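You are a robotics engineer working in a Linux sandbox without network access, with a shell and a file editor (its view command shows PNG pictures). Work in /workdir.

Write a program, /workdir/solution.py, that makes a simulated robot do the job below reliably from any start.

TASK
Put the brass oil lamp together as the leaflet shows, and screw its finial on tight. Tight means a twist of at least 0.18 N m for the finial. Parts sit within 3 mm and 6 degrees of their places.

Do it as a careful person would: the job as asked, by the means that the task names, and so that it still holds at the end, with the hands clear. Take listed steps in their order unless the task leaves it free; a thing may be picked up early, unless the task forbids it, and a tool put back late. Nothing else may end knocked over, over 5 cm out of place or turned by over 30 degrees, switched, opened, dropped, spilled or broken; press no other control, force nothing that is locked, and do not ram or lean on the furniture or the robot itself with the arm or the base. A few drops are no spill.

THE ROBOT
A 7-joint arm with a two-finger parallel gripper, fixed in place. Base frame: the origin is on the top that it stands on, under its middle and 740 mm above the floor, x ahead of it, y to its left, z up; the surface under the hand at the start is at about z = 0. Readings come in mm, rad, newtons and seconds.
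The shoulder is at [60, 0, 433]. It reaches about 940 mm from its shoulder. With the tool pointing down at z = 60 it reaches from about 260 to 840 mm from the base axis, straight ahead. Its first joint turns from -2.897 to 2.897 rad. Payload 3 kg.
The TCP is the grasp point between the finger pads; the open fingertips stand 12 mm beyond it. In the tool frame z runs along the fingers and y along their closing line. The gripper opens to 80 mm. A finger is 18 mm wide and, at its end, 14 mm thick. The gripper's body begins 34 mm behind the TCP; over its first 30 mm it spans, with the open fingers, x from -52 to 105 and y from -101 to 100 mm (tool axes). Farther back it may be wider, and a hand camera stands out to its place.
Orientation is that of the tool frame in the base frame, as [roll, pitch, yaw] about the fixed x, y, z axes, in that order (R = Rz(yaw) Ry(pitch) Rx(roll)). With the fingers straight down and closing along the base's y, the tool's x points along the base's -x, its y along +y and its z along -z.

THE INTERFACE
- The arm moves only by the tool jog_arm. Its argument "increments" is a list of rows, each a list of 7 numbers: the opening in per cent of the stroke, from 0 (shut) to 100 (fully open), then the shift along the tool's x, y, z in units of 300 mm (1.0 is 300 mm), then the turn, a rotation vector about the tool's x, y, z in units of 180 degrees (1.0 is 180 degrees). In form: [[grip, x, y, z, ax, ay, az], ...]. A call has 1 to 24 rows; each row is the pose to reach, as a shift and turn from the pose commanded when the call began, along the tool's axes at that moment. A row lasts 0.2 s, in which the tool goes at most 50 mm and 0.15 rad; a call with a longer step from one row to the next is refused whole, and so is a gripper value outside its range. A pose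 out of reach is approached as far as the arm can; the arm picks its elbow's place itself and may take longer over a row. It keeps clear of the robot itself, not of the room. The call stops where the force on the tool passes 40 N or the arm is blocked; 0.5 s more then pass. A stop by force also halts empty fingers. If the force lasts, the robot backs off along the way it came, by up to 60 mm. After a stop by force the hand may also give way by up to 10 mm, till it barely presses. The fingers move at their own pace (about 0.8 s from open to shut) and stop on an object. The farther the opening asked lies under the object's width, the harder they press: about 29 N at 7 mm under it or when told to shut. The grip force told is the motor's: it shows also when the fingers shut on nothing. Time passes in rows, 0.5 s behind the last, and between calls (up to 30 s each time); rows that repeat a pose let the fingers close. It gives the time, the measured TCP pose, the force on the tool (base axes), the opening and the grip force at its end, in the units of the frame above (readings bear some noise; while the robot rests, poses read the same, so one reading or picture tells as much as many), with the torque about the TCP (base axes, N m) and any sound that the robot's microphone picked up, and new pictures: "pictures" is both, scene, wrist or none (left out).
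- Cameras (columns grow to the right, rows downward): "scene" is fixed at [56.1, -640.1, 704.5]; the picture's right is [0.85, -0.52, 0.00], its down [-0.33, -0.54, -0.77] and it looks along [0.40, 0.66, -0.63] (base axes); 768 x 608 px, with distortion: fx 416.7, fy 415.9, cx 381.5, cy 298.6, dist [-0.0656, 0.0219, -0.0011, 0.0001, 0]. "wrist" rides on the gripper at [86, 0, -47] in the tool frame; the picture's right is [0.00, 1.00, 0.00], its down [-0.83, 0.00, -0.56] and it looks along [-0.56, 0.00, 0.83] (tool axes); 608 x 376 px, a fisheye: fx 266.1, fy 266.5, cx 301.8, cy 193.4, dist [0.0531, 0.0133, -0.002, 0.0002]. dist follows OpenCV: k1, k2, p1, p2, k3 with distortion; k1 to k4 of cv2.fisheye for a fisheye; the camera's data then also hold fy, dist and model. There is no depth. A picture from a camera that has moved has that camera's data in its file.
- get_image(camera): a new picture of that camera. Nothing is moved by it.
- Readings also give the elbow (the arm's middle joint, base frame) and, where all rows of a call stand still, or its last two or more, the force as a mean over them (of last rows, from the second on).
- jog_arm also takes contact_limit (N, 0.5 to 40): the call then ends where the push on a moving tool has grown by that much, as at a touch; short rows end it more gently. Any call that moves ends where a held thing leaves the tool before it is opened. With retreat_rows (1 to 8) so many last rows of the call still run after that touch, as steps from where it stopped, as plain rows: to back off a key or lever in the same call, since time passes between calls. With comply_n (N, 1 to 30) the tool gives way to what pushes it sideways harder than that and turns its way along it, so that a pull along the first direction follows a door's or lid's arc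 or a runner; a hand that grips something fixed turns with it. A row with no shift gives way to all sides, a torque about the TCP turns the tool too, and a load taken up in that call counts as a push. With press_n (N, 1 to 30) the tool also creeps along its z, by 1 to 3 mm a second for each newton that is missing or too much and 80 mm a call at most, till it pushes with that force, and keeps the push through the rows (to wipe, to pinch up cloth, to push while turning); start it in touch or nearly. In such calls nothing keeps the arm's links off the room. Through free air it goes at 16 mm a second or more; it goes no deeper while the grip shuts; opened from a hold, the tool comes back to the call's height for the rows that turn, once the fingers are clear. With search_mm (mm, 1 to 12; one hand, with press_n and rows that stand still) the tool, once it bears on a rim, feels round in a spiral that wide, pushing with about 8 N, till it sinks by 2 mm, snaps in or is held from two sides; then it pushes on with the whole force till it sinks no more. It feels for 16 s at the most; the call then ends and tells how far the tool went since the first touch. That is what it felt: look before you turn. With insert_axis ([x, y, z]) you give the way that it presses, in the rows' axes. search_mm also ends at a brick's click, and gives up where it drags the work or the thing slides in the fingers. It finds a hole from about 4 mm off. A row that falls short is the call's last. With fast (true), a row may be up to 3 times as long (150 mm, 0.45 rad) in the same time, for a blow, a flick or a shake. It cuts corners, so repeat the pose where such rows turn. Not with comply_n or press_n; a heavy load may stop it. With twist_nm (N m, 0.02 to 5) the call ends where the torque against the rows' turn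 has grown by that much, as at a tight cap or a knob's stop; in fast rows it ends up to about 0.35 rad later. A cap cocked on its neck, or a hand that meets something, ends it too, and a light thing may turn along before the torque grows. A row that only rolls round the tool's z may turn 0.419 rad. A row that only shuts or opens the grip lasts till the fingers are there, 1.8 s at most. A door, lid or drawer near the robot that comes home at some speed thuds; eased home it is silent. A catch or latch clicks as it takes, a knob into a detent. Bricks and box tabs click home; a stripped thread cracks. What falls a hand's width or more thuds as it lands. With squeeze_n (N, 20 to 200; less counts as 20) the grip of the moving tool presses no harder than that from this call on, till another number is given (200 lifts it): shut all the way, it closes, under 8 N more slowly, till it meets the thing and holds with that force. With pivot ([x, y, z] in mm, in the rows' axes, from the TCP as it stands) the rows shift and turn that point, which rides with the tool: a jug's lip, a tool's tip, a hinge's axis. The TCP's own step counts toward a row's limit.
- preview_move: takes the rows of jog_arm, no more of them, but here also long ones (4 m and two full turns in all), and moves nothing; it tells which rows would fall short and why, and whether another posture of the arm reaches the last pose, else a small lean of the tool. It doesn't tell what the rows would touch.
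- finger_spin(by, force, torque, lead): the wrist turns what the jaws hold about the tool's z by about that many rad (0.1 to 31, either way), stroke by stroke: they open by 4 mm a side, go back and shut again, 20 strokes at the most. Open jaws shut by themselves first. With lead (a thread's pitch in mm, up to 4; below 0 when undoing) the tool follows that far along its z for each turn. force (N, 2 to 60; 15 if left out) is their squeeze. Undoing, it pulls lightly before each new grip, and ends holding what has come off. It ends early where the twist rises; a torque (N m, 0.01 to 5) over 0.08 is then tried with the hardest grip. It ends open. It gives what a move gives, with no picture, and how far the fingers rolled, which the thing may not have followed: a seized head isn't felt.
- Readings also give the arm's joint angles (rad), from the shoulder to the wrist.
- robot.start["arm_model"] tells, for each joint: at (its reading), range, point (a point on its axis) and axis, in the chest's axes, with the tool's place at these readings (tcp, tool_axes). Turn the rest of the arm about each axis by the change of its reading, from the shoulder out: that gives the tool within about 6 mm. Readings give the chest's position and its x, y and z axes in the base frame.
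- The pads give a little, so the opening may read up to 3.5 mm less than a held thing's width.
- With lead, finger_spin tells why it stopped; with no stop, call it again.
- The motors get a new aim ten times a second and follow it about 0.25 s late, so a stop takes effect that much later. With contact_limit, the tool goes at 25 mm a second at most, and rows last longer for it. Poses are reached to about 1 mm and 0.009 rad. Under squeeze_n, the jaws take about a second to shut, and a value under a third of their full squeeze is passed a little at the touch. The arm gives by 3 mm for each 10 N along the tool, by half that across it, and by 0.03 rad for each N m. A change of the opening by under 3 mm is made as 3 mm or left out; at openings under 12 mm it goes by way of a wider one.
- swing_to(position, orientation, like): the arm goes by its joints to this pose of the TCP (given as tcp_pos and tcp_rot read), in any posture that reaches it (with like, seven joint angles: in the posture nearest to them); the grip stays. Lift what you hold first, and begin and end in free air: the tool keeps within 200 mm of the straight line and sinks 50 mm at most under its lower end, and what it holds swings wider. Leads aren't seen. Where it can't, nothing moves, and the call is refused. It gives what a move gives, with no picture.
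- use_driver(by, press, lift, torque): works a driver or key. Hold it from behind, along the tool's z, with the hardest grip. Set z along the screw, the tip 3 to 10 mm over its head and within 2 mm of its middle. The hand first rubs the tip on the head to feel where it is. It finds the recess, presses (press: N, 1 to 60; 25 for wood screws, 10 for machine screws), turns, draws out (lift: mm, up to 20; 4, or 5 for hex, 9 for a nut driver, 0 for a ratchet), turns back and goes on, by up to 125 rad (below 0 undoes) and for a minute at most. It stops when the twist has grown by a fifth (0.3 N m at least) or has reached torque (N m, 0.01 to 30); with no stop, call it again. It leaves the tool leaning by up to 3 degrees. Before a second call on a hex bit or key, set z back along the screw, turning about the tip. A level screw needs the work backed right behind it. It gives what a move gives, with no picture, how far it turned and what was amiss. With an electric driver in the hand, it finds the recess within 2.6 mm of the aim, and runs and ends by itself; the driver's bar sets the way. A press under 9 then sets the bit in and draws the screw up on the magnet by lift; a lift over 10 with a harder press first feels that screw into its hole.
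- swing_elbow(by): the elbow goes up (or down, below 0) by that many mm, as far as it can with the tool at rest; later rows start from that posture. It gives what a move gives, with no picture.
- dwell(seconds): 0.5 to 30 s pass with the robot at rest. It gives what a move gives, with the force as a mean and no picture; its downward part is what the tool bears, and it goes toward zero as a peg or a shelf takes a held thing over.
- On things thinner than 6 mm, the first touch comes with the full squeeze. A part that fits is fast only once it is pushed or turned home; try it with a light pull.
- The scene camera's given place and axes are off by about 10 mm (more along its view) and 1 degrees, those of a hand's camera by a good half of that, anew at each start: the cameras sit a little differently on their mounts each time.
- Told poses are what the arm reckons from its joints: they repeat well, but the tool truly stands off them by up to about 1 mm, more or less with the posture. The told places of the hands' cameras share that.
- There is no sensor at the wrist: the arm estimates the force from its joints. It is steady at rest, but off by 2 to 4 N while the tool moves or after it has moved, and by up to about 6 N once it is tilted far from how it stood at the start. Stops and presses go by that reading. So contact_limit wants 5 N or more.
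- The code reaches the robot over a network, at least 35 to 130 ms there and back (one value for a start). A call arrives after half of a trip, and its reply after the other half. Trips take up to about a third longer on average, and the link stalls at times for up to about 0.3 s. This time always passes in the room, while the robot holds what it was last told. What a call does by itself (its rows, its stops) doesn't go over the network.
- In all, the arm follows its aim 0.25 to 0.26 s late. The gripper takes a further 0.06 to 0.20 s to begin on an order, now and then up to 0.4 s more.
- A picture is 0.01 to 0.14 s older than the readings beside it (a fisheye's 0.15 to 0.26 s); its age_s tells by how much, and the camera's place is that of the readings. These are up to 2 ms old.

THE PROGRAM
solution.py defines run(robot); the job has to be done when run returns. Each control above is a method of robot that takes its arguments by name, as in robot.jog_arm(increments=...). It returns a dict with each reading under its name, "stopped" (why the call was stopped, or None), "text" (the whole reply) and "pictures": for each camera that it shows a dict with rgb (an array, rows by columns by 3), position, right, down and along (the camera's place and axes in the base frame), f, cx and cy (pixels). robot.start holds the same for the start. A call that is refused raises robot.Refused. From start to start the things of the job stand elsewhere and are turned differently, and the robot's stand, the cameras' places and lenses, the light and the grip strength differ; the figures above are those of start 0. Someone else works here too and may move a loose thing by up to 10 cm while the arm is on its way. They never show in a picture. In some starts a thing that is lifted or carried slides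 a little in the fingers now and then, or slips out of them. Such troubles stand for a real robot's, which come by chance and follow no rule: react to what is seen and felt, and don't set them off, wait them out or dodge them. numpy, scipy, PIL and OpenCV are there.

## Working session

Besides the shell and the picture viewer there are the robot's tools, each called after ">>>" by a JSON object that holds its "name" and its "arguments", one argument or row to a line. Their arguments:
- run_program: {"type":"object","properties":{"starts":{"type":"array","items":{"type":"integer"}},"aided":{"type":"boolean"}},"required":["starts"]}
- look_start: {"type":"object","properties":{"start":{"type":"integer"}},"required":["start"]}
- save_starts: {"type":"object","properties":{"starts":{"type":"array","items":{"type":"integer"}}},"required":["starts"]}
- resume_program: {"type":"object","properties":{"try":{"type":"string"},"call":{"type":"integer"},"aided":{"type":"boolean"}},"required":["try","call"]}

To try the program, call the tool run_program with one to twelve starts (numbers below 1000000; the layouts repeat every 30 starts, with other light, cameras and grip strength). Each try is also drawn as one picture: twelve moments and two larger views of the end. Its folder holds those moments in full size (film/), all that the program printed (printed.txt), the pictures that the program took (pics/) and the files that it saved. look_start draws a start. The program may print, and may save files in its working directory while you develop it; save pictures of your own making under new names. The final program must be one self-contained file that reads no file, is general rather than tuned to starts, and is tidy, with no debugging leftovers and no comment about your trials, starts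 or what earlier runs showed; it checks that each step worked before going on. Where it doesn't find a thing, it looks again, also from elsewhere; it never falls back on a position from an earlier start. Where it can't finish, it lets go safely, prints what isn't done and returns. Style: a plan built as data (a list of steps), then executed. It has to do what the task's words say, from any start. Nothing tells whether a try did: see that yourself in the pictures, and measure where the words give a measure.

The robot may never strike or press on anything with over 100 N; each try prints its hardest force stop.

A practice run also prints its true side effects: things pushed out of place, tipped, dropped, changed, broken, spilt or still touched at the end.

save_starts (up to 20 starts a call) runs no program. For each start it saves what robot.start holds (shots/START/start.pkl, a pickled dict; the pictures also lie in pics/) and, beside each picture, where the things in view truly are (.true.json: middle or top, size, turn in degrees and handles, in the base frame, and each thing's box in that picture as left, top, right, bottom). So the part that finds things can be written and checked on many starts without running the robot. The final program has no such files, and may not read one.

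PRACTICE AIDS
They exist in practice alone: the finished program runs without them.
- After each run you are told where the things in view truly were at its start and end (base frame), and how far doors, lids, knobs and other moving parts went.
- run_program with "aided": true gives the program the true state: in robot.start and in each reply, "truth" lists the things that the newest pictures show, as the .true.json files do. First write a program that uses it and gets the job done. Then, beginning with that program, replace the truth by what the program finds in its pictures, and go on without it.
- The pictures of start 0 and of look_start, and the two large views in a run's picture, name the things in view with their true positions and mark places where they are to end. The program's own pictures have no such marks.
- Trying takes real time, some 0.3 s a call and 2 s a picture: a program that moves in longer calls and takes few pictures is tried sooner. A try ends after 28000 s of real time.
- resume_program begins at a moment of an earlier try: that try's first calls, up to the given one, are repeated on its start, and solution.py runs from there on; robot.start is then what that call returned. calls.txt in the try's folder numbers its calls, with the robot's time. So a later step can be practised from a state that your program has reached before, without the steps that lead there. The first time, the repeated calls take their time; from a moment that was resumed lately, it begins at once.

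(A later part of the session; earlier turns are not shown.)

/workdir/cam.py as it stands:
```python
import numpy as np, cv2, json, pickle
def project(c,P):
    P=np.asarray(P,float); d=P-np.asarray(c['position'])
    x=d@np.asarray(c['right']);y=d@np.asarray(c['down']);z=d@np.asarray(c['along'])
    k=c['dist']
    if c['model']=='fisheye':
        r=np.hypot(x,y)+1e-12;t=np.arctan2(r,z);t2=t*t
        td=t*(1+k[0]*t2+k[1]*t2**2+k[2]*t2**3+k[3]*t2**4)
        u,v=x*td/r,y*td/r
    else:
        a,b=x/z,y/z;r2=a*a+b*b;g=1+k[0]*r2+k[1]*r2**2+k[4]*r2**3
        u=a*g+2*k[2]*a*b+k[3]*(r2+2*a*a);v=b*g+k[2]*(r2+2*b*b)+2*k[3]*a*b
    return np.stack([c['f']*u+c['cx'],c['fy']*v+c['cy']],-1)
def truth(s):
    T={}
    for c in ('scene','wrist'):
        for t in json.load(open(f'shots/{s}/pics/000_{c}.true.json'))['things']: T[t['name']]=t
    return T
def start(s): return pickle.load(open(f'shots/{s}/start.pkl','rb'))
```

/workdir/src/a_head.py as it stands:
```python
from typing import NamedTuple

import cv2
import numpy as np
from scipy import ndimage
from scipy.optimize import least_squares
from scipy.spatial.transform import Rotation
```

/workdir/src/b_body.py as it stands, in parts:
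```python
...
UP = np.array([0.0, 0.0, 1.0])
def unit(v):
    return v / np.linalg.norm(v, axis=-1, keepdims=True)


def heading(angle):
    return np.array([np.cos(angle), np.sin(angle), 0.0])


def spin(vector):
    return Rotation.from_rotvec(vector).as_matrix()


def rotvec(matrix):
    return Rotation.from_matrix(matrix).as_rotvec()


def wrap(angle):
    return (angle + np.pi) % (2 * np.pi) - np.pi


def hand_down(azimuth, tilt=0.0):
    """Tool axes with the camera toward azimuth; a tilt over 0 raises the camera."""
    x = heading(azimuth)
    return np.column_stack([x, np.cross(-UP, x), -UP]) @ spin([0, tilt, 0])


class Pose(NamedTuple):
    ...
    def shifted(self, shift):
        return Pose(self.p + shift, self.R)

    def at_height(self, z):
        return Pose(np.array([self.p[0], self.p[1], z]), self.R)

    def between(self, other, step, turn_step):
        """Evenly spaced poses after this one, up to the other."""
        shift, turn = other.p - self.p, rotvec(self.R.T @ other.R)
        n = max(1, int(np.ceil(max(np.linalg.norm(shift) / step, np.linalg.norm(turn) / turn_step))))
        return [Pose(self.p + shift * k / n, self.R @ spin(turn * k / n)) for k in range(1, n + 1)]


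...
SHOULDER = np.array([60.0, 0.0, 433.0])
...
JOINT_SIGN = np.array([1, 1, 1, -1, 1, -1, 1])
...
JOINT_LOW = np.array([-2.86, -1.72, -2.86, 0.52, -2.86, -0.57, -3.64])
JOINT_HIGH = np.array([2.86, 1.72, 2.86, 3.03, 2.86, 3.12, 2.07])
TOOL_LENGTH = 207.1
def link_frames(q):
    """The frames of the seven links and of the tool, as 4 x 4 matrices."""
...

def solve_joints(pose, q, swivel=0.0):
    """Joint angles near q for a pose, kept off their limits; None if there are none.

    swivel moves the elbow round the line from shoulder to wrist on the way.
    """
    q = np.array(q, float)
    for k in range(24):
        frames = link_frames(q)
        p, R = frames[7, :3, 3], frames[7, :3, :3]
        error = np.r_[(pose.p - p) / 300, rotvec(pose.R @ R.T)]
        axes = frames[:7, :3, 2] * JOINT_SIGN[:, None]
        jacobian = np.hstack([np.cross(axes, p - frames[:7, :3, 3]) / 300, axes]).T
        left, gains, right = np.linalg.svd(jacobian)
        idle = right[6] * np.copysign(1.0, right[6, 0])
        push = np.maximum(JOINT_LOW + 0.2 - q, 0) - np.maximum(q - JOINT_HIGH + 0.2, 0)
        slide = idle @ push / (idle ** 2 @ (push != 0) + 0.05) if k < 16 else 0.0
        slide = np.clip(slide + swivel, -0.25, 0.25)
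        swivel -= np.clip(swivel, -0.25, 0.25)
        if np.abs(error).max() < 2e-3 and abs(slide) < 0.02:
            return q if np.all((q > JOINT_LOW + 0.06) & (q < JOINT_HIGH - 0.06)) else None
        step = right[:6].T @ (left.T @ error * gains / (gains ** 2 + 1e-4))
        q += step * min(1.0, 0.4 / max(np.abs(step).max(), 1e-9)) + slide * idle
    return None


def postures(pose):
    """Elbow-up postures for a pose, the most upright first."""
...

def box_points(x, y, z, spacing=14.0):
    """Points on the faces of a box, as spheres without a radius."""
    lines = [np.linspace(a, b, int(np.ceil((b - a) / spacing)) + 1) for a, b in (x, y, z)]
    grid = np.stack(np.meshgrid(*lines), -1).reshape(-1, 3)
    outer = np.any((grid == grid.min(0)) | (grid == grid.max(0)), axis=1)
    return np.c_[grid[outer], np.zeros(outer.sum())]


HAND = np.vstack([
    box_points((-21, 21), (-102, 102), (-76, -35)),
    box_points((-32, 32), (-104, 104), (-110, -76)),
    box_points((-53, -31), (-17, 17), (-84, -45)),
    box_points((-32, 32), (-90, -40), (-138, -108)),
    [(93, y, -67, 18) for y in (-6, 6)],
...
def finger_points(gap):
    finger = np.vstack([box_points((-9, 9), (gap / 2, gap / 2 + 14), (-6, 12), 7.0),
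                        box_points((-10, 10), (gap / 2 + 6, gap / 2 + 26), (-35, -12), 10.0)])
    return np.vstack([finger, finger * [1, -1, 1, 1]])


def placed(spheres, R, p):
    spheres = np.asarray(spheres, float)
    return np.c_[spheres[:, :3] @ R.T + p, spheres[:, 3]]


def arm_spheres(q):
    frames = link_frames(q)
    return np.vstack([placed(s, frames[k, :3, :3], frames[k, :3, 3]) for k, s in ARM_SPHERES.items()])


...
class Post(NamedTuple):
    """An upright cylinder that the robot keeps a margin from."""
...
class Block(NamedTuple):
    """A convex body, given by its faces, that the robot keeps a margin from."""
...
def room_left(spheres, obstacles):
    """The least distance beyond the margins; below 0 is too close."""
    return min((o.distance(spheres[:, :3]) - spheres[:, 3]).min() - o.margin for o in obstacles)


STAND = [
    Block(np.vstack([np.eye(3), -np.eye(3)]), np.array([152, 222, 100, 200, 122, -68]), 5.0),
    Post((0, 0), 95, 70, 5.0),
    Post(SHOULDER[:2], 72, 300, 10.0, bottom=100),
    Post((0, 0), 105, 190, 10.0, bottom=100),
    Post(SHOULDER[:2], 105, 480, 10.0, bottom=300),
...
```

View /workdir/tmp/m.png

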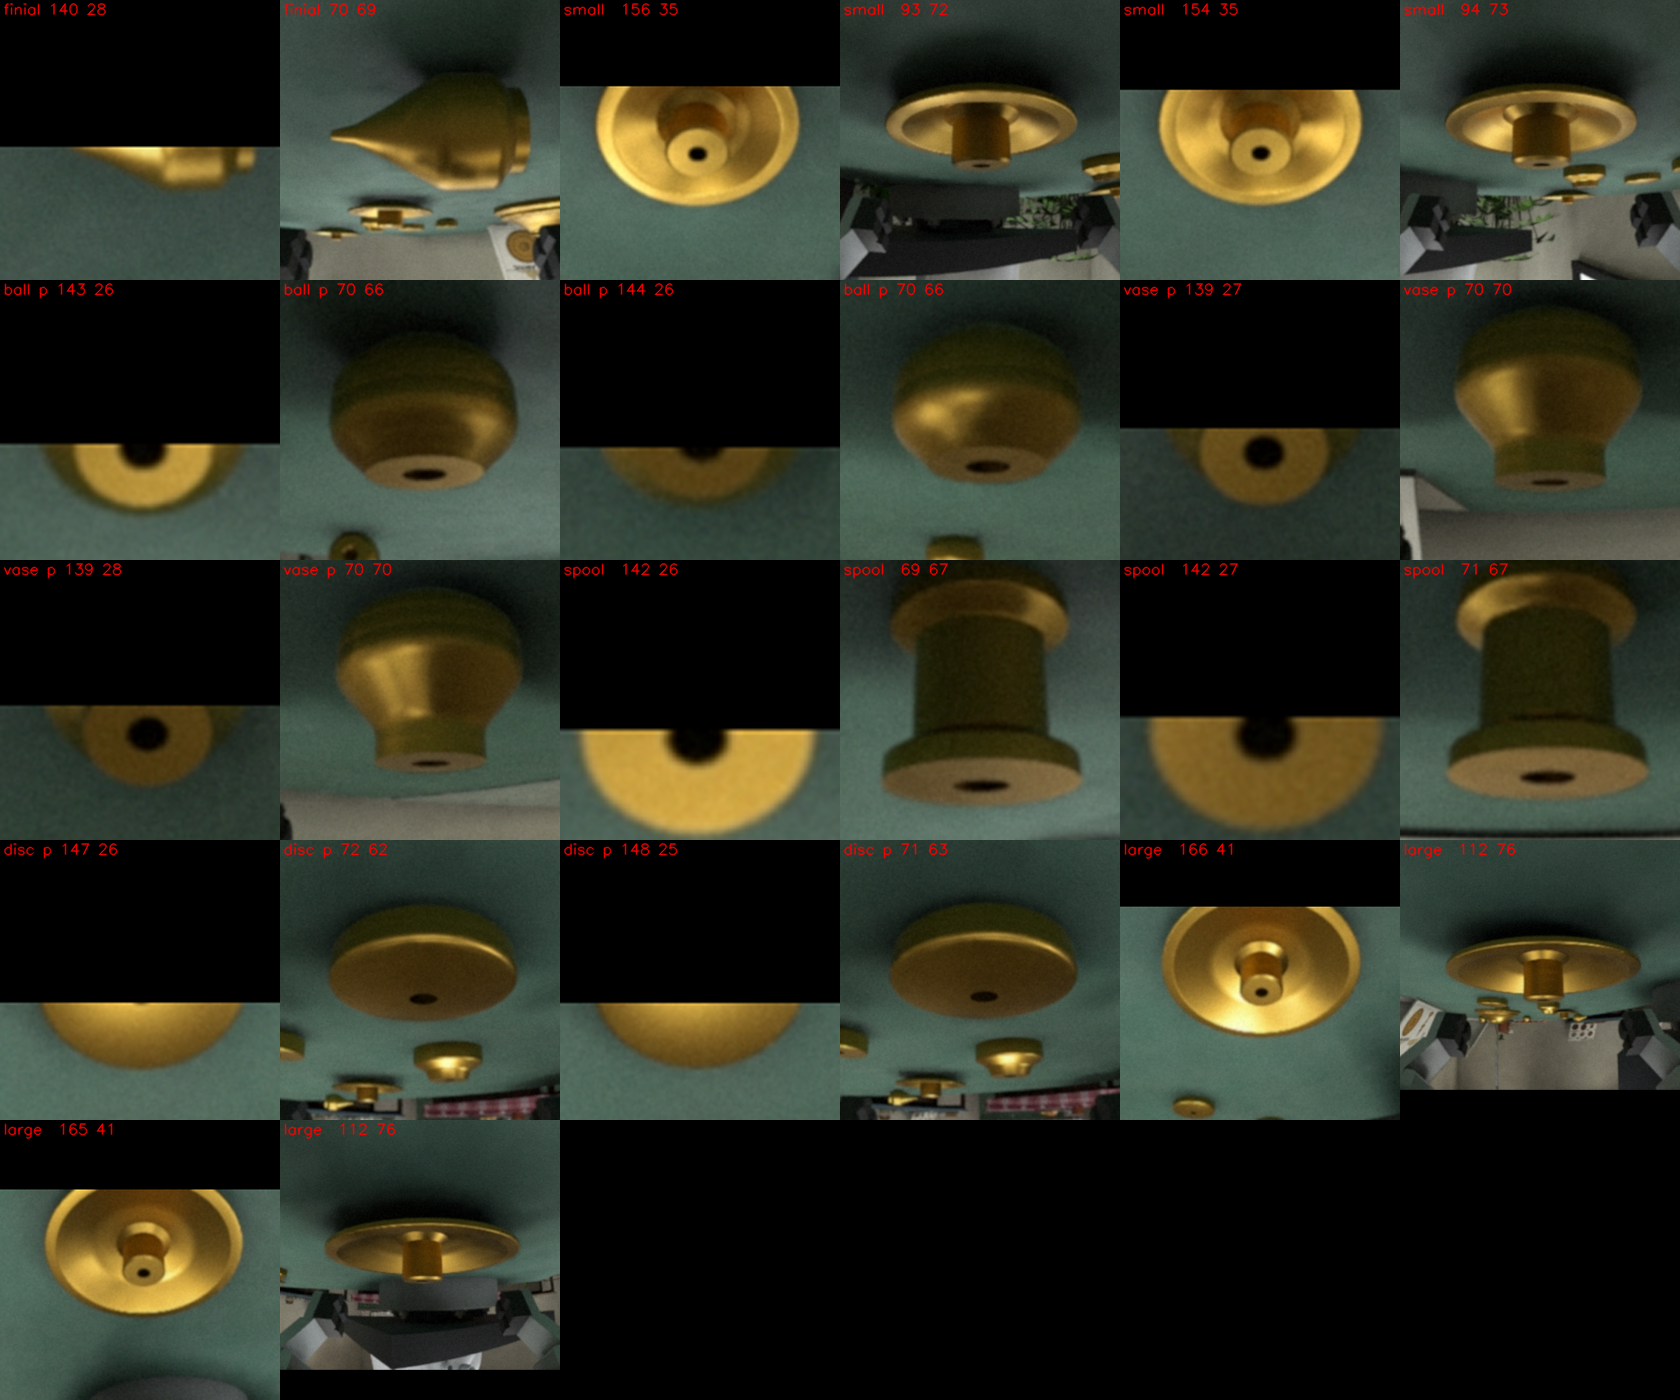

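```bash
cd /workdir; python3 - <<'E'
s=open('src/b_body.py').read()
old=s[s.index("def solve_joints"):s.index("def box_points")]
new='''def tool_pose(q):
    frame = link_frames(q)[7]
    return Pose(frame[:3, 3], frame[:3, :3])


def solve_joints(pose, q):
    """Joint angles near q for a pose, kept off their limits; None if there are none."""
    q = np.array(q, float)
    for k in range(24):
        frames = link_frames(q)
        p, R = frames[7, :3, 3], frames[7, :3, :3]
        error = np.r_[(pose.p - p) / 300, rotvec(pose.R @ R.T)]
        axes = frames[:7, :3, 2] * JOINT_SIGN[:, None]
        jacobian = np.hstack([np.cross(axes, p - frames[:7, :3, 3]) / 300, axes]).T
        left, gains, right = np.linalg.svd(jacobian)
        push = np.maximum(JOINT_LOW + 0.2 - q, 0) - np.maximum(q - JOINT_HIGH + 0.2, 0)
        idle = right[6]
        slide = np.clip(idle @ push / (idle ** 2 @ (push != 0) + 0.05), -0.25, 0.25) if k < 16 else 0.0
        if np.abs(error).max() < 2e-3 and abs(slide) < 0.02:
            return q if np.all((q > JOINT_LOW + 0.06) & (q < JOINT_HIGH - 0.06)) else None
        step = right[:6].T @ (left.T @ error * gains / (gains ** 2 + 1e-4))
        q += step * min(1.0, 0.4 / max(np.abs(step).max(), 1e-9)) + slide * idle
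    return None


def posture(pose):
    """Joint angles for a pose with the elbow up; None if there are none."""
    wrist = pose.p - TOOL_LENGTH * pose.R[:, 2] - SHOULDER
    bearing = np.clip(np.arctan2(wrist[1], wrist[0]), -2.6, 2.6)
    azimuth = np.arctan2(pose.R[1, 1], pose.R[0, 1]) + np.pi / 2
    roll = wrap(bearing + np.pi - azimuth + 0.79) - 0.79
    return solve_joints(pose, [bearing, 0.7, 0.0, 2.2, 0.0, 0.2, roll])


def strain(q):
    """How close a posture comes to the joints' limits; 0 is well inside them."""
    return np.sum(np.maximum(0.65 - np.minimum(q - JOINT_LOW, JOINT_HIGH - q), 0) ** 2)


'''
s=s.replace(old,new)
open('src/b_body.py','w').write(s)
E
cat > src/c_parts.py <<'E'


# ---------------------------------------------------------------- the lamp's parts

class Part:
    """A turned part. outline: (height, radius) corners from its bottom to its top.

    width is what the fingers close on, toe how far over its bottom their tips may reach.
    """

    def __init__(self, name, outline, width=0.0, toe=1.5):
        self.name, self.width, self.toe = name, width, toe
        self.outline = np.array(outline, float)
        self.height, self.radius = self.outline.max(axis=0)


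FOOT = Part("foot", [(0, 60), (6, 60), (32, 18)])
BELL = Part("bell", [(0, 20), (7, 20), (13, 11), (18, 11)], 40)
VASE = Part("vase", [(0, 11), (8, 18), (13, 18), (23, 11), (30, 11)], 36)
DISC = Part("disc", [(0, 23), (8, 23), (12, 10)], 46)
SPOOL = Part("spool", [(0, 12), (3, 12), (5, 8.5), (19, 8.5), (21, 12), (24, 12)], 24)
LARGE_DISH = Part("large dish", [(0, 20), (11, 52), (13, 52), (13, 11), (26, 11)], 22, toe=9)
BALL = Part("ball", [(0, 9.5), (7, 15), (13, 15), (20, 9.5)], 30)
SMALL_DISH = Part("small dish", [(0, 18), (8, 36), (10, 36), (10, 11), (22, 11)], 22, toe=8)
CONE = Part("cone", [(0, 10), (7, 15), (12, 15)], 30)
FINIAL = Part("finial", [(0, 10), (4, 10), (7, 13.5), (19, 13.5), (38, 2), (44, 0.5)], 27, toe=6)
STACK = [BELL, VASE, DISC, SPOOL, LARGE_DISH, BALL, SMALL_DISH, CONE]
ROD_TOP = 207.0


def seat_of(part):
    """The height of a part's bottom on the finished lamp."""
    order = [FOOT] + STACK + [FINIAL]
    return sum(lower.height for lower in order[:order.index(part)])


class Body(NamedTuple):
    """A part at a place: the middle of its bottom face, and its axis."""
    part: Part
    base: np.ndarray
    axis: np.ndarray = UP

    @property
    def middle(self):
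        return self.base + self.axis * self.part.height / 2

    def seen_from(self, pose):
        return Body(self.part, pose.R.T @ (self.base - pose.p), pose.R.T @ self.axis)

    def carried_by(self, pose):
        return Body(self.part, pose.R @ self.base + pose.p, pose.R @ self.axis)

    def points(self, count=16):
        u = unit(np.cross(self.axis, np.eye(3)[np.argmin(np.abs(self.axis))]))
        angles = np.linspace(0, 2 * np.pi, count, endpoint=False)[:, None]
        ring = np.cos(angles) * u + np.sin(angles) * np.cross(self.axis, u)
        return np.vstack([self.base + z * self.axis + r * ring for z, r in self.part.outline])

    def post(self, margin):
        points = self.points()
        return Post(self.middle[:2], np.hypot(*(points - self.middle)[:, :2].T).max(), points[:, 2].max(), margin)


def leaflet_blocks(x, y, facing):
    """The slanted leaflet, whose lower edge has its middle at x, y, and the wall behind it."""
    edge, back = np.array([x, y, 0.0]), -heading(facing)
    side, slope = np.cross(UP, back), unit(134 * UP - 265 * back)
    normals = np.array([slope, side, -side, UP, back, -back])
    return [Block(normals, normals @ edge + [0, 210, 210, 265, 193, 0], 16.0),
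            Block(-back[None], -back[None] @ edge - 193, 25.0)]
E
cat > src/e_arm.py <<'E'


# ---------------------------------------------------------------- moving the arm

class Failure(Exception):
    """A step that did not work, with the reason."""


class GiveUp(Exception):
    """A state from which the job cannot go on."""


class Arm:
    """The robot, moved by poses in the base frame."""

    def __init__(self, robot):
        self.robot, self.reply = robot, robot.start
        self.opening = 80.0
        self.calls_left = 1500

    @property
    def pose(self):
        return Pose(np.array(self.reply["tcp_pos"], float),
                    Rotation.from_euler("xyz", self.reply["tcp_rot"]).as_matrix())

    @property
    def joints(self):
        return np.array(self.reply["joint angles"], float)

    @property
    def gap(self):
        return self.reply["finger_gap"]

    def call(self, control, **arguments):
        self.calls_left -= 1
        if self.calls_left == 0:
            raise GiveUp("it takes too many moves")
        try:
            self.reply = getattr(self.robot, control)(**arguments)
        except self.robot.Refused as refusal:
            raise Failure(f"{control} was refused: {refusal}") from refusal
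        return self.reply

    def rows(self, poses):
        here = self.pose
        return [[float(v) for v in (self.opening / 0.8, *(here.R.T @ (to.p - here.p) / 300),
                                    *(rotvec(here.R.T @ to.R) / np.pi))] for to in poses]

    def is_at(self, pose, within=4.0):
        here = self.pose
        return np.linalg.norm(here.p - pose.p) < within and np.linalg.norm(rotvec(here.R.T @ pose.R)) < 0.04

    def follow(self, poses, **options):
        """Runs through the poses; tells whether it got to the last."""
        for first in range(0, len(poses), 23):
            batch = poses[first:first + 23]
            self.call("jog_arm", increments=self.rows(batch + batch[-1:]), pictures="none", **options)
            if self.reply["stopped"] or not self.is_at(batch[-1]):
                return False
        return True

    def line(self, goal, step=35.0, **options):
        return self.follow(self.pose.between(goal, step, step / 300), **options)

    def reaches(self, poses):
        """Asks the robot whether it can run through these poses from where it is."""
        try:
            return "would fall short" not in self.robot.preview_move(increments=self.rows(poses))["text"]
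        except self.robot.Refused:
            return False

    def set_opening(self, opening, **options):
        self.opening = float(np.clip(opening, 0, 80))
        self.follow([self.pose], **options)

    def swing(self, q, halvings=2):
        """Goes by the joints to a posture, in shorter stages if the robot finds no way."""
        goal = tool_pose(q)
        try:
            self.call("swing_to", position=goal.p.tolist(), like=[float(v) for v in q],
                      orientation=Rotation.from_matrix(goal.R).as_euler("xyz").tolist())
        except Failure:
            if halvings == 0:
                raise
            self.swing((self.joints + q) / 2, halvings - 1)
            self.swing(q, halvings - 1)

    def picture(self):
        self.call("jog_arm", increments=self.rows([self.pose]), pictures="wrist")
        return self.reply["pictures"]["wrist"]


# ---------------------------------------------------------------- planning the moves

HIGH = 350.0
TABLE = Block(UP[None], np.zeros(1), 1.0)


def hand_spheres(opening, held=None):
    spheres = np.vstack([HAND, finger_points(opening)])
    if held is not None:
        points = held.points()
        spheres = np.vstack([spheres, np.c_[points, np.zeros(len(points))]])
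    return spheres


def clearance(pose, q, hand, obstacles):
    """The room left round the hand and the forearm in one posture."""
    return min(room_left(placed(hand, pose.R, pose.p), obstacles), room_left(arm_spheres(q)[4:], obstacles))


class Station(NamedTuple):
    """Poses to be run through in straight lines, and the posture for the first."""
    poses: list
    q: np.ndarray
    cost: float


def stations(options, hand, obstacles, near):
    """Those of the (poses, cost) options that are in reach and clear, the best first."""
    found = []
    for poses, cost in options:
        path = poses[:1] + [p for a, b in zip(poses, poses[1:]) for p in a.between(b, 30, 0.3)]
        if any(room_left(placed(hand, p.R, p.p), obstacles) < 0 for p in path[::-1]):
            continue
        joints = [posture(poses[-1])]
        for pose in poses[-2::-1]:
            joints.append(None if joints[-1] is None else solve_joints(pose, joints[-1]))
        if joints[-1] is not None and all(room_left(arm_spheres(q)[4:], obstacles) >= 0 for q in joints):
            effort = max(map(strain, joints)) + 0.02 * joints[0][4] ** 2 + 0.002 * (joints[-1][6] - near[6]) ** 2
            found.append(Station(poses, joints[-1], cost + effort))
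    return sorted(found, key=lambda station: station.cost)


def raised(q, height):
    """A posture like q with the tool at this height at least, and at an easy reach."""
    pose = tool_pose(q)
    if pose.p[2] >= height:
        return q
    wrist = (pose.p - TOOL_LENGTH * pose.R[:, 2] - SHOULDER) * [1, 1, 0]
    reach = np.linalg.norm(wrist)
    outward = np.clip(np.clip(reach, 400, 620) - reach, pose.p[2] - height, height - pose.p[2])
    return solve_joints(pose.at_height(height).shifted(unit(wrist) * outward), q)


def joint_path(postures, spacing=0.08):
    path = [postures[0]]
    for a, b in zip(postures, postures[1:]):
        count = int(np.ceil(np.max(np.abs(b - a) * [2, 2, 2, 2, 1, 1, 0.6]) / spacing))
        path += [a + (b - a) * k / count for k in range(1, count + 1)]
    return path


def route(start, goal, hand, obstacles):
    """Postures that lead from one to another: the lowest clear way, else the one with most room."""
    ends = min(0.0, *(clearance(tool_pose(q), q, hand, obstacles) for q in (start, goal)))
    best, most = None, -12.0
    for heights in [(0, 0), (130, 130), (0, 280), (280, 0), (280, 280), (HIGH, HIGH), (HIGH + 90, HIGH + 90)]:
        vias = [raised(start, heights[0]), raised(goal, heights[1])]
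        if any(q is None for q in vias):
            continue
        path = joint_path([start, *vias, goal])
        room = min(clearance(tool_pose(q), q, hand, obstacles) for q in path) - ends
        if room > most:
            best, most = path, room
        if room > -1:
            break
    if best is None:
        raise Failure("no clear way leads there")
    return best


def paced(poses, step):
    """Poses along the same way, about a step (mm) apart, easing in and out."""
    lengths = np.cumsum([0] + [max(np.linalg.norm(b.p - a.p), 300 * np.linalg.norm(rotvec(a.R.T @ b.R)))
                               for a, b in zip(poses, poses[1:])]) + 1e-6 * np.arange(len(poses))
    speeds = np.ones(int(np.ceil(lengths[-1] / step)) + 1)
    speeds[[0, -1]] = 0.5
    result = []
    for place in np.interp(np.cumsum(speeds) / speeds.sum() * lengths[-1], lengths, np.arange(len(poses))):
        k = min(int(place), len(poses) - 2)
        a, b, share = poses[k], poses[k + 1], place - k
        result.append(Pose(a.p + (b.p - a.p) * share, a.R @ spin(rotvec(a.R.T @ b.R) * share)))
    return result
E
cat > tmp/layouts.py <<'E'
import re,numpy as np,sys
sys.path.insert(0,'/workdir')
from cam import truth
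NAMES={'bell piece':'bell','vase piece':'vase','disc piece':'disc','spool piece':'spool','large oil dish':'large dish','ball piece':'ball','small oil dish':'small dish','cone piece':'cone','finial':'finial','lamp foot':'foot'}
for s in range(30): print(s,[n for n in list(NAMES)+['leaflet'] if n not in {**truth(s),**(truth(s+30) if s<10 else {})}],end='; ')
E
python3 tmp/layouts.py
```

```text
0 []; 1 []; 2 []; 3 []; 4 []; 5 ['leaflet']; 6 []; 7 []; 8 []; 9 []; 10 ['leaflet']; 11 []; 12 []; 13 ['leaflet']; 14 []; 15 []; 16 []; 17 ['leaflet']; 18 ['leaflet']; 19 []; 20 ['leaflet']; 21 ['leaflet']; 22 ['leaflet']; 23 []; 24 []; 25 []; 26 ['leaflet']; 27 ['leaflet']; 28 ['leaflet']; 29 []; 
```

```bash
cd /workdir; cat > dev_truth.py <<'E'


import pickle, time
NAMES={'bell piece':BELL,'vase piece':VASE,'disc piece':DISC,'spool piece':SPOOL,'large oil dish':LARGE_DISH,'ball piece':BALL,'small oil dish':SMALL_DISH,'cone piece':CONE,'finial':FINIAL}
LOG=[];T0=time.time()
class World:
    def __init__(s,arm):
        s.arm=arm;s.loose={};s.lamp=None;s.walls=[];s.stacked=[];s.raw={};s.note(arm.reply['truth'])
    def note(s,truth):
        for t in truth:
            c=np.array(t['centre']);a=np.radians(t['yaw']);s.raw[t['name']]=t
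            if t['name']=='lamp foot': s.lamp=c*[1,1,0]
            elif t['name']=='leaflet':
                f=a-np.pi/2;e=c+96.5*heading(f);s.walls=leaflet_blocks(e[0],e[1],f)
            elif t['name'] in NAMES:
                p=NAMES[t['name']];ax=UP if t['tilt']<30 else heading(a)
                b=Body(p,c-ax*p.height/2,ax)
                if t['tilt']<30 and b.base[2]<3: b=Body(p,c*[1,1,0])
                if c[2]<40: s.loose[p]=b
                else: s.loose.pop(p,None)
    def look(s,tag):
        if time.time()-T0>1500: raise GiveUp('wall time')
        s.arm.picture();r=s.arm.reply;LOG.append((tag,r));s.note(r['truth'])
    def tell(s,part): return [(t['centre'],t['tilt']) for n,t in s.raw.items() if NAMES.get(n) is part]
    def obstacles(s,without=None):
        o=[TABLE]+STAND+s.walls+[b.post(4.0) for p,b in s.loose.items() if p is not without]
        if without is not FOOT:
            o+=[Post(s.lamp[:2],60,20,8.0),Post(s.lamp[:2],25,ROD_TOP,10.0)]
            o+=[Post(s.lamp[:2],p.radius,seat_of(p)+p.height,10.0,seat_of(p)) for p in s.stacked]
        return o
E
cat > dev_job.py <<'E'


AZIMUTHS = np.radians(np.arange(0, 360, 15))
LEANS = (0.72, 0.85)


def grip_pose(body, azimuth, tilt):
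    height = body.part.toe + 12 * np.cos(tilt) + 9 * abs(np.sin(tilt))
    back = max(0.0, 12 * np.sin(tilt) - 9 * np.cos(tilt))
    return Pose(body.base + height * UP - back * heading(azimuth), hand_down(azimuth, tilt))


def backed(pose, distance):
    return pose.shifted(-distance * pose.R[:, 2])


def upright_at(held, R, base):
    """The tool's pose, turned about as R, in which the held part stands upright at base."""
    R = spin(np.cross(R @ held.axis, UP)) @ R
    return Pose(base - R @ held.base, R)


def rod_room(held):
    lengths = np.arange(0, 150.0)
    x, _, z = (held.base + lengths[:, None] * held.axis).T
    return lengths[np.argmax(((z < -31) & (x < 24)) | (z < 0.38 * x - 88) | (x > 70))]


class Job:
    def __init__(s,robot):
        s.arm=Arm(robot);s.world=World(s.arm);s.held=None
    def say(s,*x):
        r=s.arm.reply
        print(*x,'| t',r['time'],'q',np.round(r['joint angles'],1),'gap',r['finger_gap'],r['stopped'] or '',r.get('heard') or '')
    def hand(s): return hand_spheres(s.arm.gap,s.held)
    def check_hold(s):
        if s.held is not None and s.arm.gap<s.held.part.width-8:
            s.say('LOST',s.held.part.name,s.arm.pose.p);s.held=None;raise Failure('it slipped out')
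    def swing_over(s,q):
        arm=s.arm
        s.say('SWING')
        up=raised(arm.joints,HIGH)
        arm.line(arm.pose.at_height(HIGH) if up is None else tool_pose(up),25)
        if arm.pose.p[2]<HIGH-40: arm.line(arm.pose.at_height(HIGH),25)
        if arm.pose.p[2]<HIGH-40: raise Failure('the hand does not get up')
        for v in (arm.joints,q): arm.swing(np.array([v[0],0,v[2],2.0,0,1.14,v[6]]))
    def travel(s,station,obstacles):
        arm=s.arm
        for attempt in range(2):
            if attempt or abs(arm.joints[2]-station.q[2])>1.2: s.swing_over(station.q)
            path=route(arm.joints,station.q,s.hand(),obstacles)
            arrived=arm.follow(paced([arm.pose]+[tool_pose(q) for q in path[1:-1]]+station.poses[:1],40 if s.held is None else 20))
            s.check_hold()
            if not arrived: s.say('NOT ARRIVED',arm.pose.p,station.poses[0].p)
            if arrived: return
        raise Failure('the arm does not get there')
    def visit(s,options,hand,without=None):
        found=stations(options,hand,s.world.obstacles(without),s.arm.joints)
        print('  options',len(found),[round(f.cost,2) for f in found[:3]])
        for station in found[:12:3]:
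            s.travel(station,s.world.obstacles())
            if len(station.poses)==1 or s.arm.reaches(station.poses[1:]): return station
            s.say('UNREACHABLE')
        raise Failure('no way of reaching it')
    def survey(s):
        arm=s.arm;arm.line(arm.pose.at_height(400))
        b0=np.arctan2(*(np.mean([b.base for b in s.world.loose.values()],0)-SHOULDER)[1::-1])
        for b in b0+np.array([-0.7,0,0.7])*(1 if arm.joints[0]<b0 else -1):
            p=Pose(SHOULDER*[1,1,0]+400*heading(b)+400*UP,hand_down(b+np.pi,0.25))
            s.travel(Station([p],posture(p),0),[TABLE]+STAND);s.world.look('survey')
        s.say('surveyed',len(s.world.loose),len(s.world.walls))
    def calibrate(s):
        L=s.world.lamp;b=np.arctan2(L[1],L[0]-60)
        for d,z in ((0,420),(-1.5,245),(0,245),(1.5,245)):
            az0=b+np.pi+d
            opts=[([Pose(L+z*UP-(86*np.cos(t)-47*np.sin(t))*heading(az),hand_down(az,t))],0.3*(az-az0)**2+0.3*(t-0.5)**2) for az in az0+np.arange(-0.6,0.61,0.3) for t in (0.1,0.3,0.5)]
            s.visit(opts,s.hand());s.world.look('cal');s.say('cal')
    def take(s,part,grips):
        arm=s.arm
        for attempt in range(3):
            body=s.world.loose[part];opening=part.width+(12 if part.width<2*part.radius else 16)
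            arm.opening=opening
            st=s.visit([([backed(g,120),backed(g,40),g],c) for g,c in grips(body)],hand_spheres(opening),part)
            s.world.look('look '+part.name)
            if np.linalg.norm(s.world.loose[part].middle-body.middle)<8: break
            s.say('MOVED')
        arm.line(st.poses[1]);s.world.look('pre '+part.name)
        if np.linalg.norm(s.world.loose[part].middle-body.middle)>8: s.say('MOVED LATE');raise Failure('moved')
        if not arm.line(st.poses[2],5,contact_limit=8): s.say('STOP at grip',arm.pose.p-st.poses[2].p)
        if part in (LARGE_DISH,SMALL_DISH) and PROBE:
            g=arm.pose;arm.line(g.shifted(-10*UP),0.5,contact_limit=5);s.say('PROBE',part.name,arm.pose.p[2]-g.p[2]+part.toe,arm.reply['contact_force']);arm.line(g)
        s.world.look('at '+part.name)
        arm.set_opening(0,squeeze_n=60)
        s.held=body.seen_from(arm.pose);s.say('shut',part.name,'tilt %.2f'%np.arcsin(arm.pose.R[2,0]),(arm.pose.p-st.poses[2].p).round(1));s.check_hold();s.world.loose.pop(part)
        s.world.look('shut '+part.name);s.world.loose.pop(part,None)
        arm.follow(paced([arm.pose,backed(st.poses[2],65)],10));s.check_hold()
        s.world.look('lift '+part.name);s.say('lifted',s.world.tell(part),s.held.carried_by(arm.pose).middle.round(1))
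    def thread(s,part):
        arm=s.arm
        s.take(part,lambda body:[(grip_pose(body,az,t),0.5*(t-LEANS[0])) for az in AZIMUTHS for t in LEANS])
        tilt=np.arcsin(arm.pose.R[2,0]);L=s.world.lamp
        low=max(seat_of(part)+0.5,ROD_TOP-rod_room(s.held))
        def poses(az):
            R=hand_down(az,tilt);over=upright_at(s.held,R,L+(ROD_TOP+22)*UP)
            return [over.shifted(-33*heading(az)),over,upright_at(s.held,R,L+low*UP)]
        st=s.visit([(poses(az),0) for az in AZIMUTHS],s.hand(),FOOT)
        s.world.look('sight '+part.name);s.say('sight',s.world.tell(part),s.held.carried_by(arm.pose).middle.round(1))
        t=[t for n,t in s.world.raw.items() if NAMES.get(n) is part][0]
        dz=t['centre'][2]-s.held.carried_by(arm.pose).middle[2]
        if abs(dz)>2: s.say('SLID',dz);s.held=s.held._replace(base=s.held.base+dz*s.held.axis)
        low=max(seat_of(part)+0.5,ROD_TOP-rod_room(s.held))
        R=st.poses[1].R;L=s.world.lamp
        arm.line(upright_at(s.held,R,L+(ROD_TOP+22)*UP),10);arm.line(upright_at(s.held,R,L+(ROD_TOP+4)*UP),10);s.check_hold()
        s.world.look('near '+part.name)
        for d in ([0,0],[1.3,0],[-1.3,0],[0,1.3],[0,-1.3]):
            P=L+[*d,0]
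            arm.line(upright_at(s.held,R,P+(ROD_TOP+3)*UP),5)
            ok=arm.line(upright_at(s.held,R,P+(ROD_TOP-6)*UP),1.2,contact_limit=6);s.check_hold()
            if ok: break
            s.say('MISS',d,s.held.carried_by(arm.pose).base-L)
        else: raise GiveUp('no entry')
        ok=arm.line(upright_at(s.held,R,P+low*UP),5,contact_limit=8)
        s.world.look('in '+part.name);s.say('in',ok,'low',low,s.held.carried_by(arm.pose).base[2].round(1),s.world.tell(part),arm.reply['contact_force'])
        s.held=None;arm.set_opening(part.width+12);s.say('open')
        s.world.stacked.append(part)
        arm.line(arm.pose.at_height(st.poses[0].p[2]),20);arm.line(st.poses[0]);s.world.look('after '+part.name);s.say('after',s.world.tell(part))
    def set_down(s,tilt,axis_z):
        pass
    def stand_finial(s):
        arm=s.arm;part=FINIAL
        def grips(body):
            az=np.arctan2(body.axis[1],body.axis[0]);p=(body.base+18*body.axis)*[1,1,0]+17*UP
            return [(Pose(p,hand_down(az,-0.52)),0),(Pose(p,hand_down(az+np.pi,0.9)),0)]
        s.take(part,grips)
        tilt=0.93 if arm.pose.R[2,0]<0 else -0.55
        foot=s.held.points()[:16]
        opts=[]
        here=arm.pose.p;L=s.world.lamp
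        for r in (380,460,540):
            for b in np.arctan2(L[1],L[0]-60)+np.arange(-1,1.01,0.2):
                spot=SHOULDER*[1,1,0]+r*heading(b)
                if room_left(np.array([[*spot[:2],30,45],[*spot[:2],100,110]]),s.world.obstacles()[1:])<0: continue
                if min(np.linalg.norm(spot[:2]-o) for o in s.origins)>110: continue
                for az in AZIMUTHS[::2]:
                    R=hand_down(az,tilt);f=foot@R.T
                    down=Pose(spot-f.mean(0)*[1,1,0]+(1.5-f[:,2].min())*UP,R)
                    opts.append(([down.shifted(50*UP),backed(down,60),down],np.linalg.norm(spot-here)/3000))
        st=s.visit(opts,s.hand())
        s.world.look('turned finial');s.say('turned',s.world.tell(part))
        down=st.poses[2]
        arm.line(down.shifted(4*UP),10);ok=arm.line(down.shifted(-2.5*UP),0.8,contact_limit=5)
        s.world.look('set finial');s.say('set',ok,arm.pose.p-down.p,s.world.tell(part),arm.reply['contact_force'])
        s.held=None;arm.set_opening(45);arm.line(backed(down,60),10);s.world.look('stood finial');s.say('stood',s.world.tell(part))
    def screw(s):
        arm=s.arm;part=FINIAL
        s.take(part,lambda body:[(grip_pose(body,az,0),0) for az in AZIMUTHS])
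        L=s.world.lamp
        st=s.visit([([upright_at(s.held,hand_down(az),L+z*UP) for z in (ROD_TOP+30,196)],0) for az in AZIMUTHS],s.hand(),FOOT)
        s.world.look('sight finial');R=st.poses[0].R
        arm.line(upright_at(s.held,R,L+(ROD_TOP+3)*UP),10);s.world.look('near finial')
        ok=arm.line(upright_at(s.held,R,L+195*UP),0.8,contact_limit=6)
        s.world.look('in finial');s.say('on thread',ok,s.held.carried_by(arm.pose).base-L,s.world.tell(part),arm.reply['contact_force'])
        for k in range(3):
            r=arm.call('finger_spin',by=20,lead=1.0,force=15,torque=0.3);print(r['text'])
            arm.opening=arm.gap;s.world.look('spun finial');s.say('spun',s.world.tell(part),s.world.raw['finial'],s.world.raw['lamp foot']['yaw'])
            if 'twist' in r['text'] or 'tight' in r['text']: break
        s.held=None;arm.set_opening(45);arm.line(arm.pose.shifted(80*UP))

PROBE=True
def run(robot):
    j=Job(robot)
    try:
        j.survey();j.origins=[b.base[:2] for b in j.world.loose.values()];j.calibrate()
        for part in STACK:
            for attempt in range(3):
                try: j.thread(part);break
                except Failure as e:
                    print('FAILURE',e)
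                    if j.held is not None: raise
                    j.arm.opening=60;j.arm.line(backed(j.arm.pose,60));j.world.look('lost');print(j.world.tell(part))
                    if part not in j.world.loose or j.world.loose[part].axis[2]<0.9: raise
        j.stand_finial();j.screw()
    except (Failure,GiveUp) as e: print('END',e)
    finally: pickle.dump(LOG,open('log.pkl','wb'))
E
cat src/a_head.py src/b_body.py src/c_parts.py src/e_arm.py dev_truth.py dev_job.py > solution.py
cat > tmp/offplan.py <<'E'
import sys,time;sys.path.insert(0,'/workdir')
from solution import *
from cam import truth,start
class FA: pass
for s in range(30):
    a=FA();a.reply={'truth':list({**truth(s),**(truth(s+30) if s<10 else {})}.values())};w=World(a);t0=time.time()
    st=start(s);fk=np.linalg.norm(tool_pose(np.array(st['joint angles'])).p-st['tcp_pos'])
    out=[]
    for part in STACK:
        b=w.loose[part];op=part.width+16
        f=stations([([backed(g,120),backed(g,40),g],0.5*(t-.72)) for az in AZIMUTHS for t in LEANS for g in [grip_pose(b,az,t)]],hand_spheres(op),w.obstacles(part),np.zeros(7))
        out.append('%d/%.2f'%(len(f),f[0].cost if f else 9));w.loose.pop(part)
    body=w.loose[FINIAL];az=np.arctan2(body.axis[1],body.axis[0]);p=(body.base+18*body.axis)*[1,1,0]+17*UP
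    f=stations([([backed(g,120),backed(g,40),g],0) for g in (Pose(p,hand_down(az,-0.52)),Pose(p,hand_down(az+np.pi,0.9)))],hand_spheres(43),w.obstacles(FINIAL),np.zeros(7))
    l=stations([([Pose(w.lamp+z*UP,hand_down(az,.72)) for z in (245,121)],0) for az in AZIMUTHS],hand_spheres(40),w.obstacles(FOOT),np.zeros(7))
    print(s,*out,'fin',[round(x.cost,2) for x in f],'lamp',len(l),round(l[0].cost,2),'fk %.1f t %.1f'%(fk,time.time()-t0))
E
timeout 550 python3 tmp/offplan.py
```

```text
0 11/0.00 5/0.41 21/0.03 14/0.00 6/0.00 15/0.00 22/0.02 22/0.00 fin [np.float64(0.03), np.float64(0.22)] lamp 18 0.0 fk 0.6 t 1.7
1 30/0.00 6/0.00 14/0.02 2/0.00 9/0.05 0/9.00 0/9.00 20/0.04 fin [] lamp 18 0.0 fk 0.7 t 1.4
2 0/9.00 19/0.01 7/0.18 31/0.00 9/0.02 1/0.00 10/0.01 20/0.07 fin [] lamp 14 0.0 fk 1.3 t 1.2
3 4/0.00 28/0.00 3/0.04 2/0.00 14/0.00 14/0.00 20/0.10 6/0.00 fin [np.float64(0.04), np.float64(0.29)] lamp 14 0.03 fk 0.6 t 1.4
4 6/0.06 21/0.01 1/0.17 27/0.00 28/0.01 10/0.00 10/0.04 15/0.00 fin [] lamp 19 0.0 fk 0.3 t 1.4
5 15/0.02 26/0.00 5/0.00 3/0.00 21/0.02 0/9.00 16/0.00 17/0.16 fin [np.float64(0.1)] lamp 19 0.0 fk 0.6 t 1.4
6 4/0.13 23/0.00 6/0.13 0/9.00 18/0.00 8/0.01 22/0.00 28/0.00 fin [] lamp 18 0.0 fk 0.6 t 1.3
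7 0/9.00 13/0.00 18/0.01 14/0.00 6/0.06 3/0.02 21/0.00 12/0.00 fin [np.float64(0.0), np.float64(0.23)] lamp 17 0.0 fk 0.7 t 1.2
8 13/0.05 3/0.02 24/0.00 25/0.01 16/0.00 29/0.00 14/0.02 5/0.01 fin [] lamp 20 0.0 fk 0.5 t 2.2
9 4/0.11 6/0.12 1/0.02 5/0.01 16/0.00 6/0.02 16/0.05 23/0.01 fin [] lamp 19 0.0 fk 0.7 t 1.4
10 4/0.08 19/0.00 26/0.00 7/0.09 31/0.00 6/0.01 31/0.00 38/0.00 fin [] lamp 19 0.0 fk 0.5 t 2.7
11 5/0.10 24/0.02 14/0.00 14/0.00 22/0.02 22/0.00 11/0.00 2/0.46 fin [] lamp 19 0.0 fk 1.0 t 2.0
12 11/0.06 13/0.08 14/0.00 19/0.00 23/0.02 25/0.00 15/0.00 6/0.02 fin [] lamp 19 0.0 fk 0.5 t 2.6
13 4/0.18 20/0.01 18/0.00 9/0.04 23/0.03 23/0.02 19/0.00 21/0.00 fin [np.float64(0.02)] lamp 17 0.0 fk 0.4 t 2.6
14 22/0.03 0/9.00 22/0.05 1/0.00 13/0.00 29/0.00 32/0.00 27/0.00 fin [np.float64(0.01)] lamp 20 0.0 fk 0.5 t 2.4
15 19/0.00 10/0.01 20/0.08 0/9.00 12/0.00 9/0.02 7/0.04 28/0.00 fin [] lamp 19 0.0 fk 0.4 t 1.9
16 6/0.02 9/0.11 0/9.00 20/0.00 21/0.00 7/0.02 8/0.01 4/0.14 fin [np.float64(0.01), np.float64(0.08)] lamp 19 0.0 fk 0.4 t 1.6
17 1/0.17 22/0.07 13/0.02 11/0.01 16/0.00 23/0.00 20/0.02 30/0.00 fin [np.float64(0.01), np.float64(0.03)] lamp 17 0.0 fk 0.3 t 2.1
18 21/0.00 11/0.13 14/0.07 3/0.01 25/0.02 16/0.02 18/0.00 16/0.00 fin [np.float64(0.26)] lamp 19 0.0 fk 0.7 t 2.8
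19 6/0.00 20/0.13 8/0.00 14/0.00 13/0.00 15/0.01 12/0.17 4/0.08 fin [] lamp 20 0.0 fk 1.0 t 2.7
20 21/0.00 2/0.05 34/0.00 9/0.00 34/0.00 9/0.03 10/0.04 36/0.00 fin [] lamp 19 0.0 fk 0.4 t 1.9
21 17/0.00 10/0.00 32/0.00 0/9.00 24/0.00 16/0.00 18/0.01 30/0.00 fin [] lamp 19 0.0 fk 0.4 t 1.6
22 11/0.01 21/0.00 14/0.00 13/0.05 32/0.00 12/0.17 12/0.04 23/0.00 fin [np.float64(0.04), np.float64(0.22)] lamp 20 0.0 fk 0.5 t 1.9
23 8/0.08 22/0.05 8/0.00 24/0.00 2/0.26 35/0.00 18/0.00 12/0.00 fin [] lamp 18 0.0 fk 0.7 t 1.6
24 0/9.00 0/9.00 6/0.05 14/0.04 2/0.10 3/0.08 12/0.00 12/0.00 fin [np.float64(0.08), np.float64(0.25)] lamp 20 0.0 fk 0.2 t 1.6
25 2/0.13 12/0.00 16/0.01 10/0.10 20/0.00 4/0.00 18/0.04 14/0.00 fin [] lamp 19 0.0 fk 0.5 t 2.1
26 5/0.12 21/0.00 13/0.00 14/0.00 24/0.00 16/0.00 31/0.00 36/0.00 fin [] lamp 16 0.01 fk 1.1 t 1.7
27 5/0.06 16/0.14 11/0.01 23/0.02 22/0.00 21/0.03 26/0.00 37/0.00 fin [] lamp 19 0.0 fk 0.7 t 1.9
28 7/0.05 16/0.02 6/0.19 22/0.00 31/0.00 22/0.00 16/0.08 12/0.00 fin [] lamp 18 0.0 fk 0.9 t 1.7
29 14/0.02 20/0.09 6/0.05 14/0.02 3/0.12 7/0.40 18/0.00 16/0.00 fin [np.float64(0.02)] lamp 19 0.0 fk 0.5 t 2.0
```

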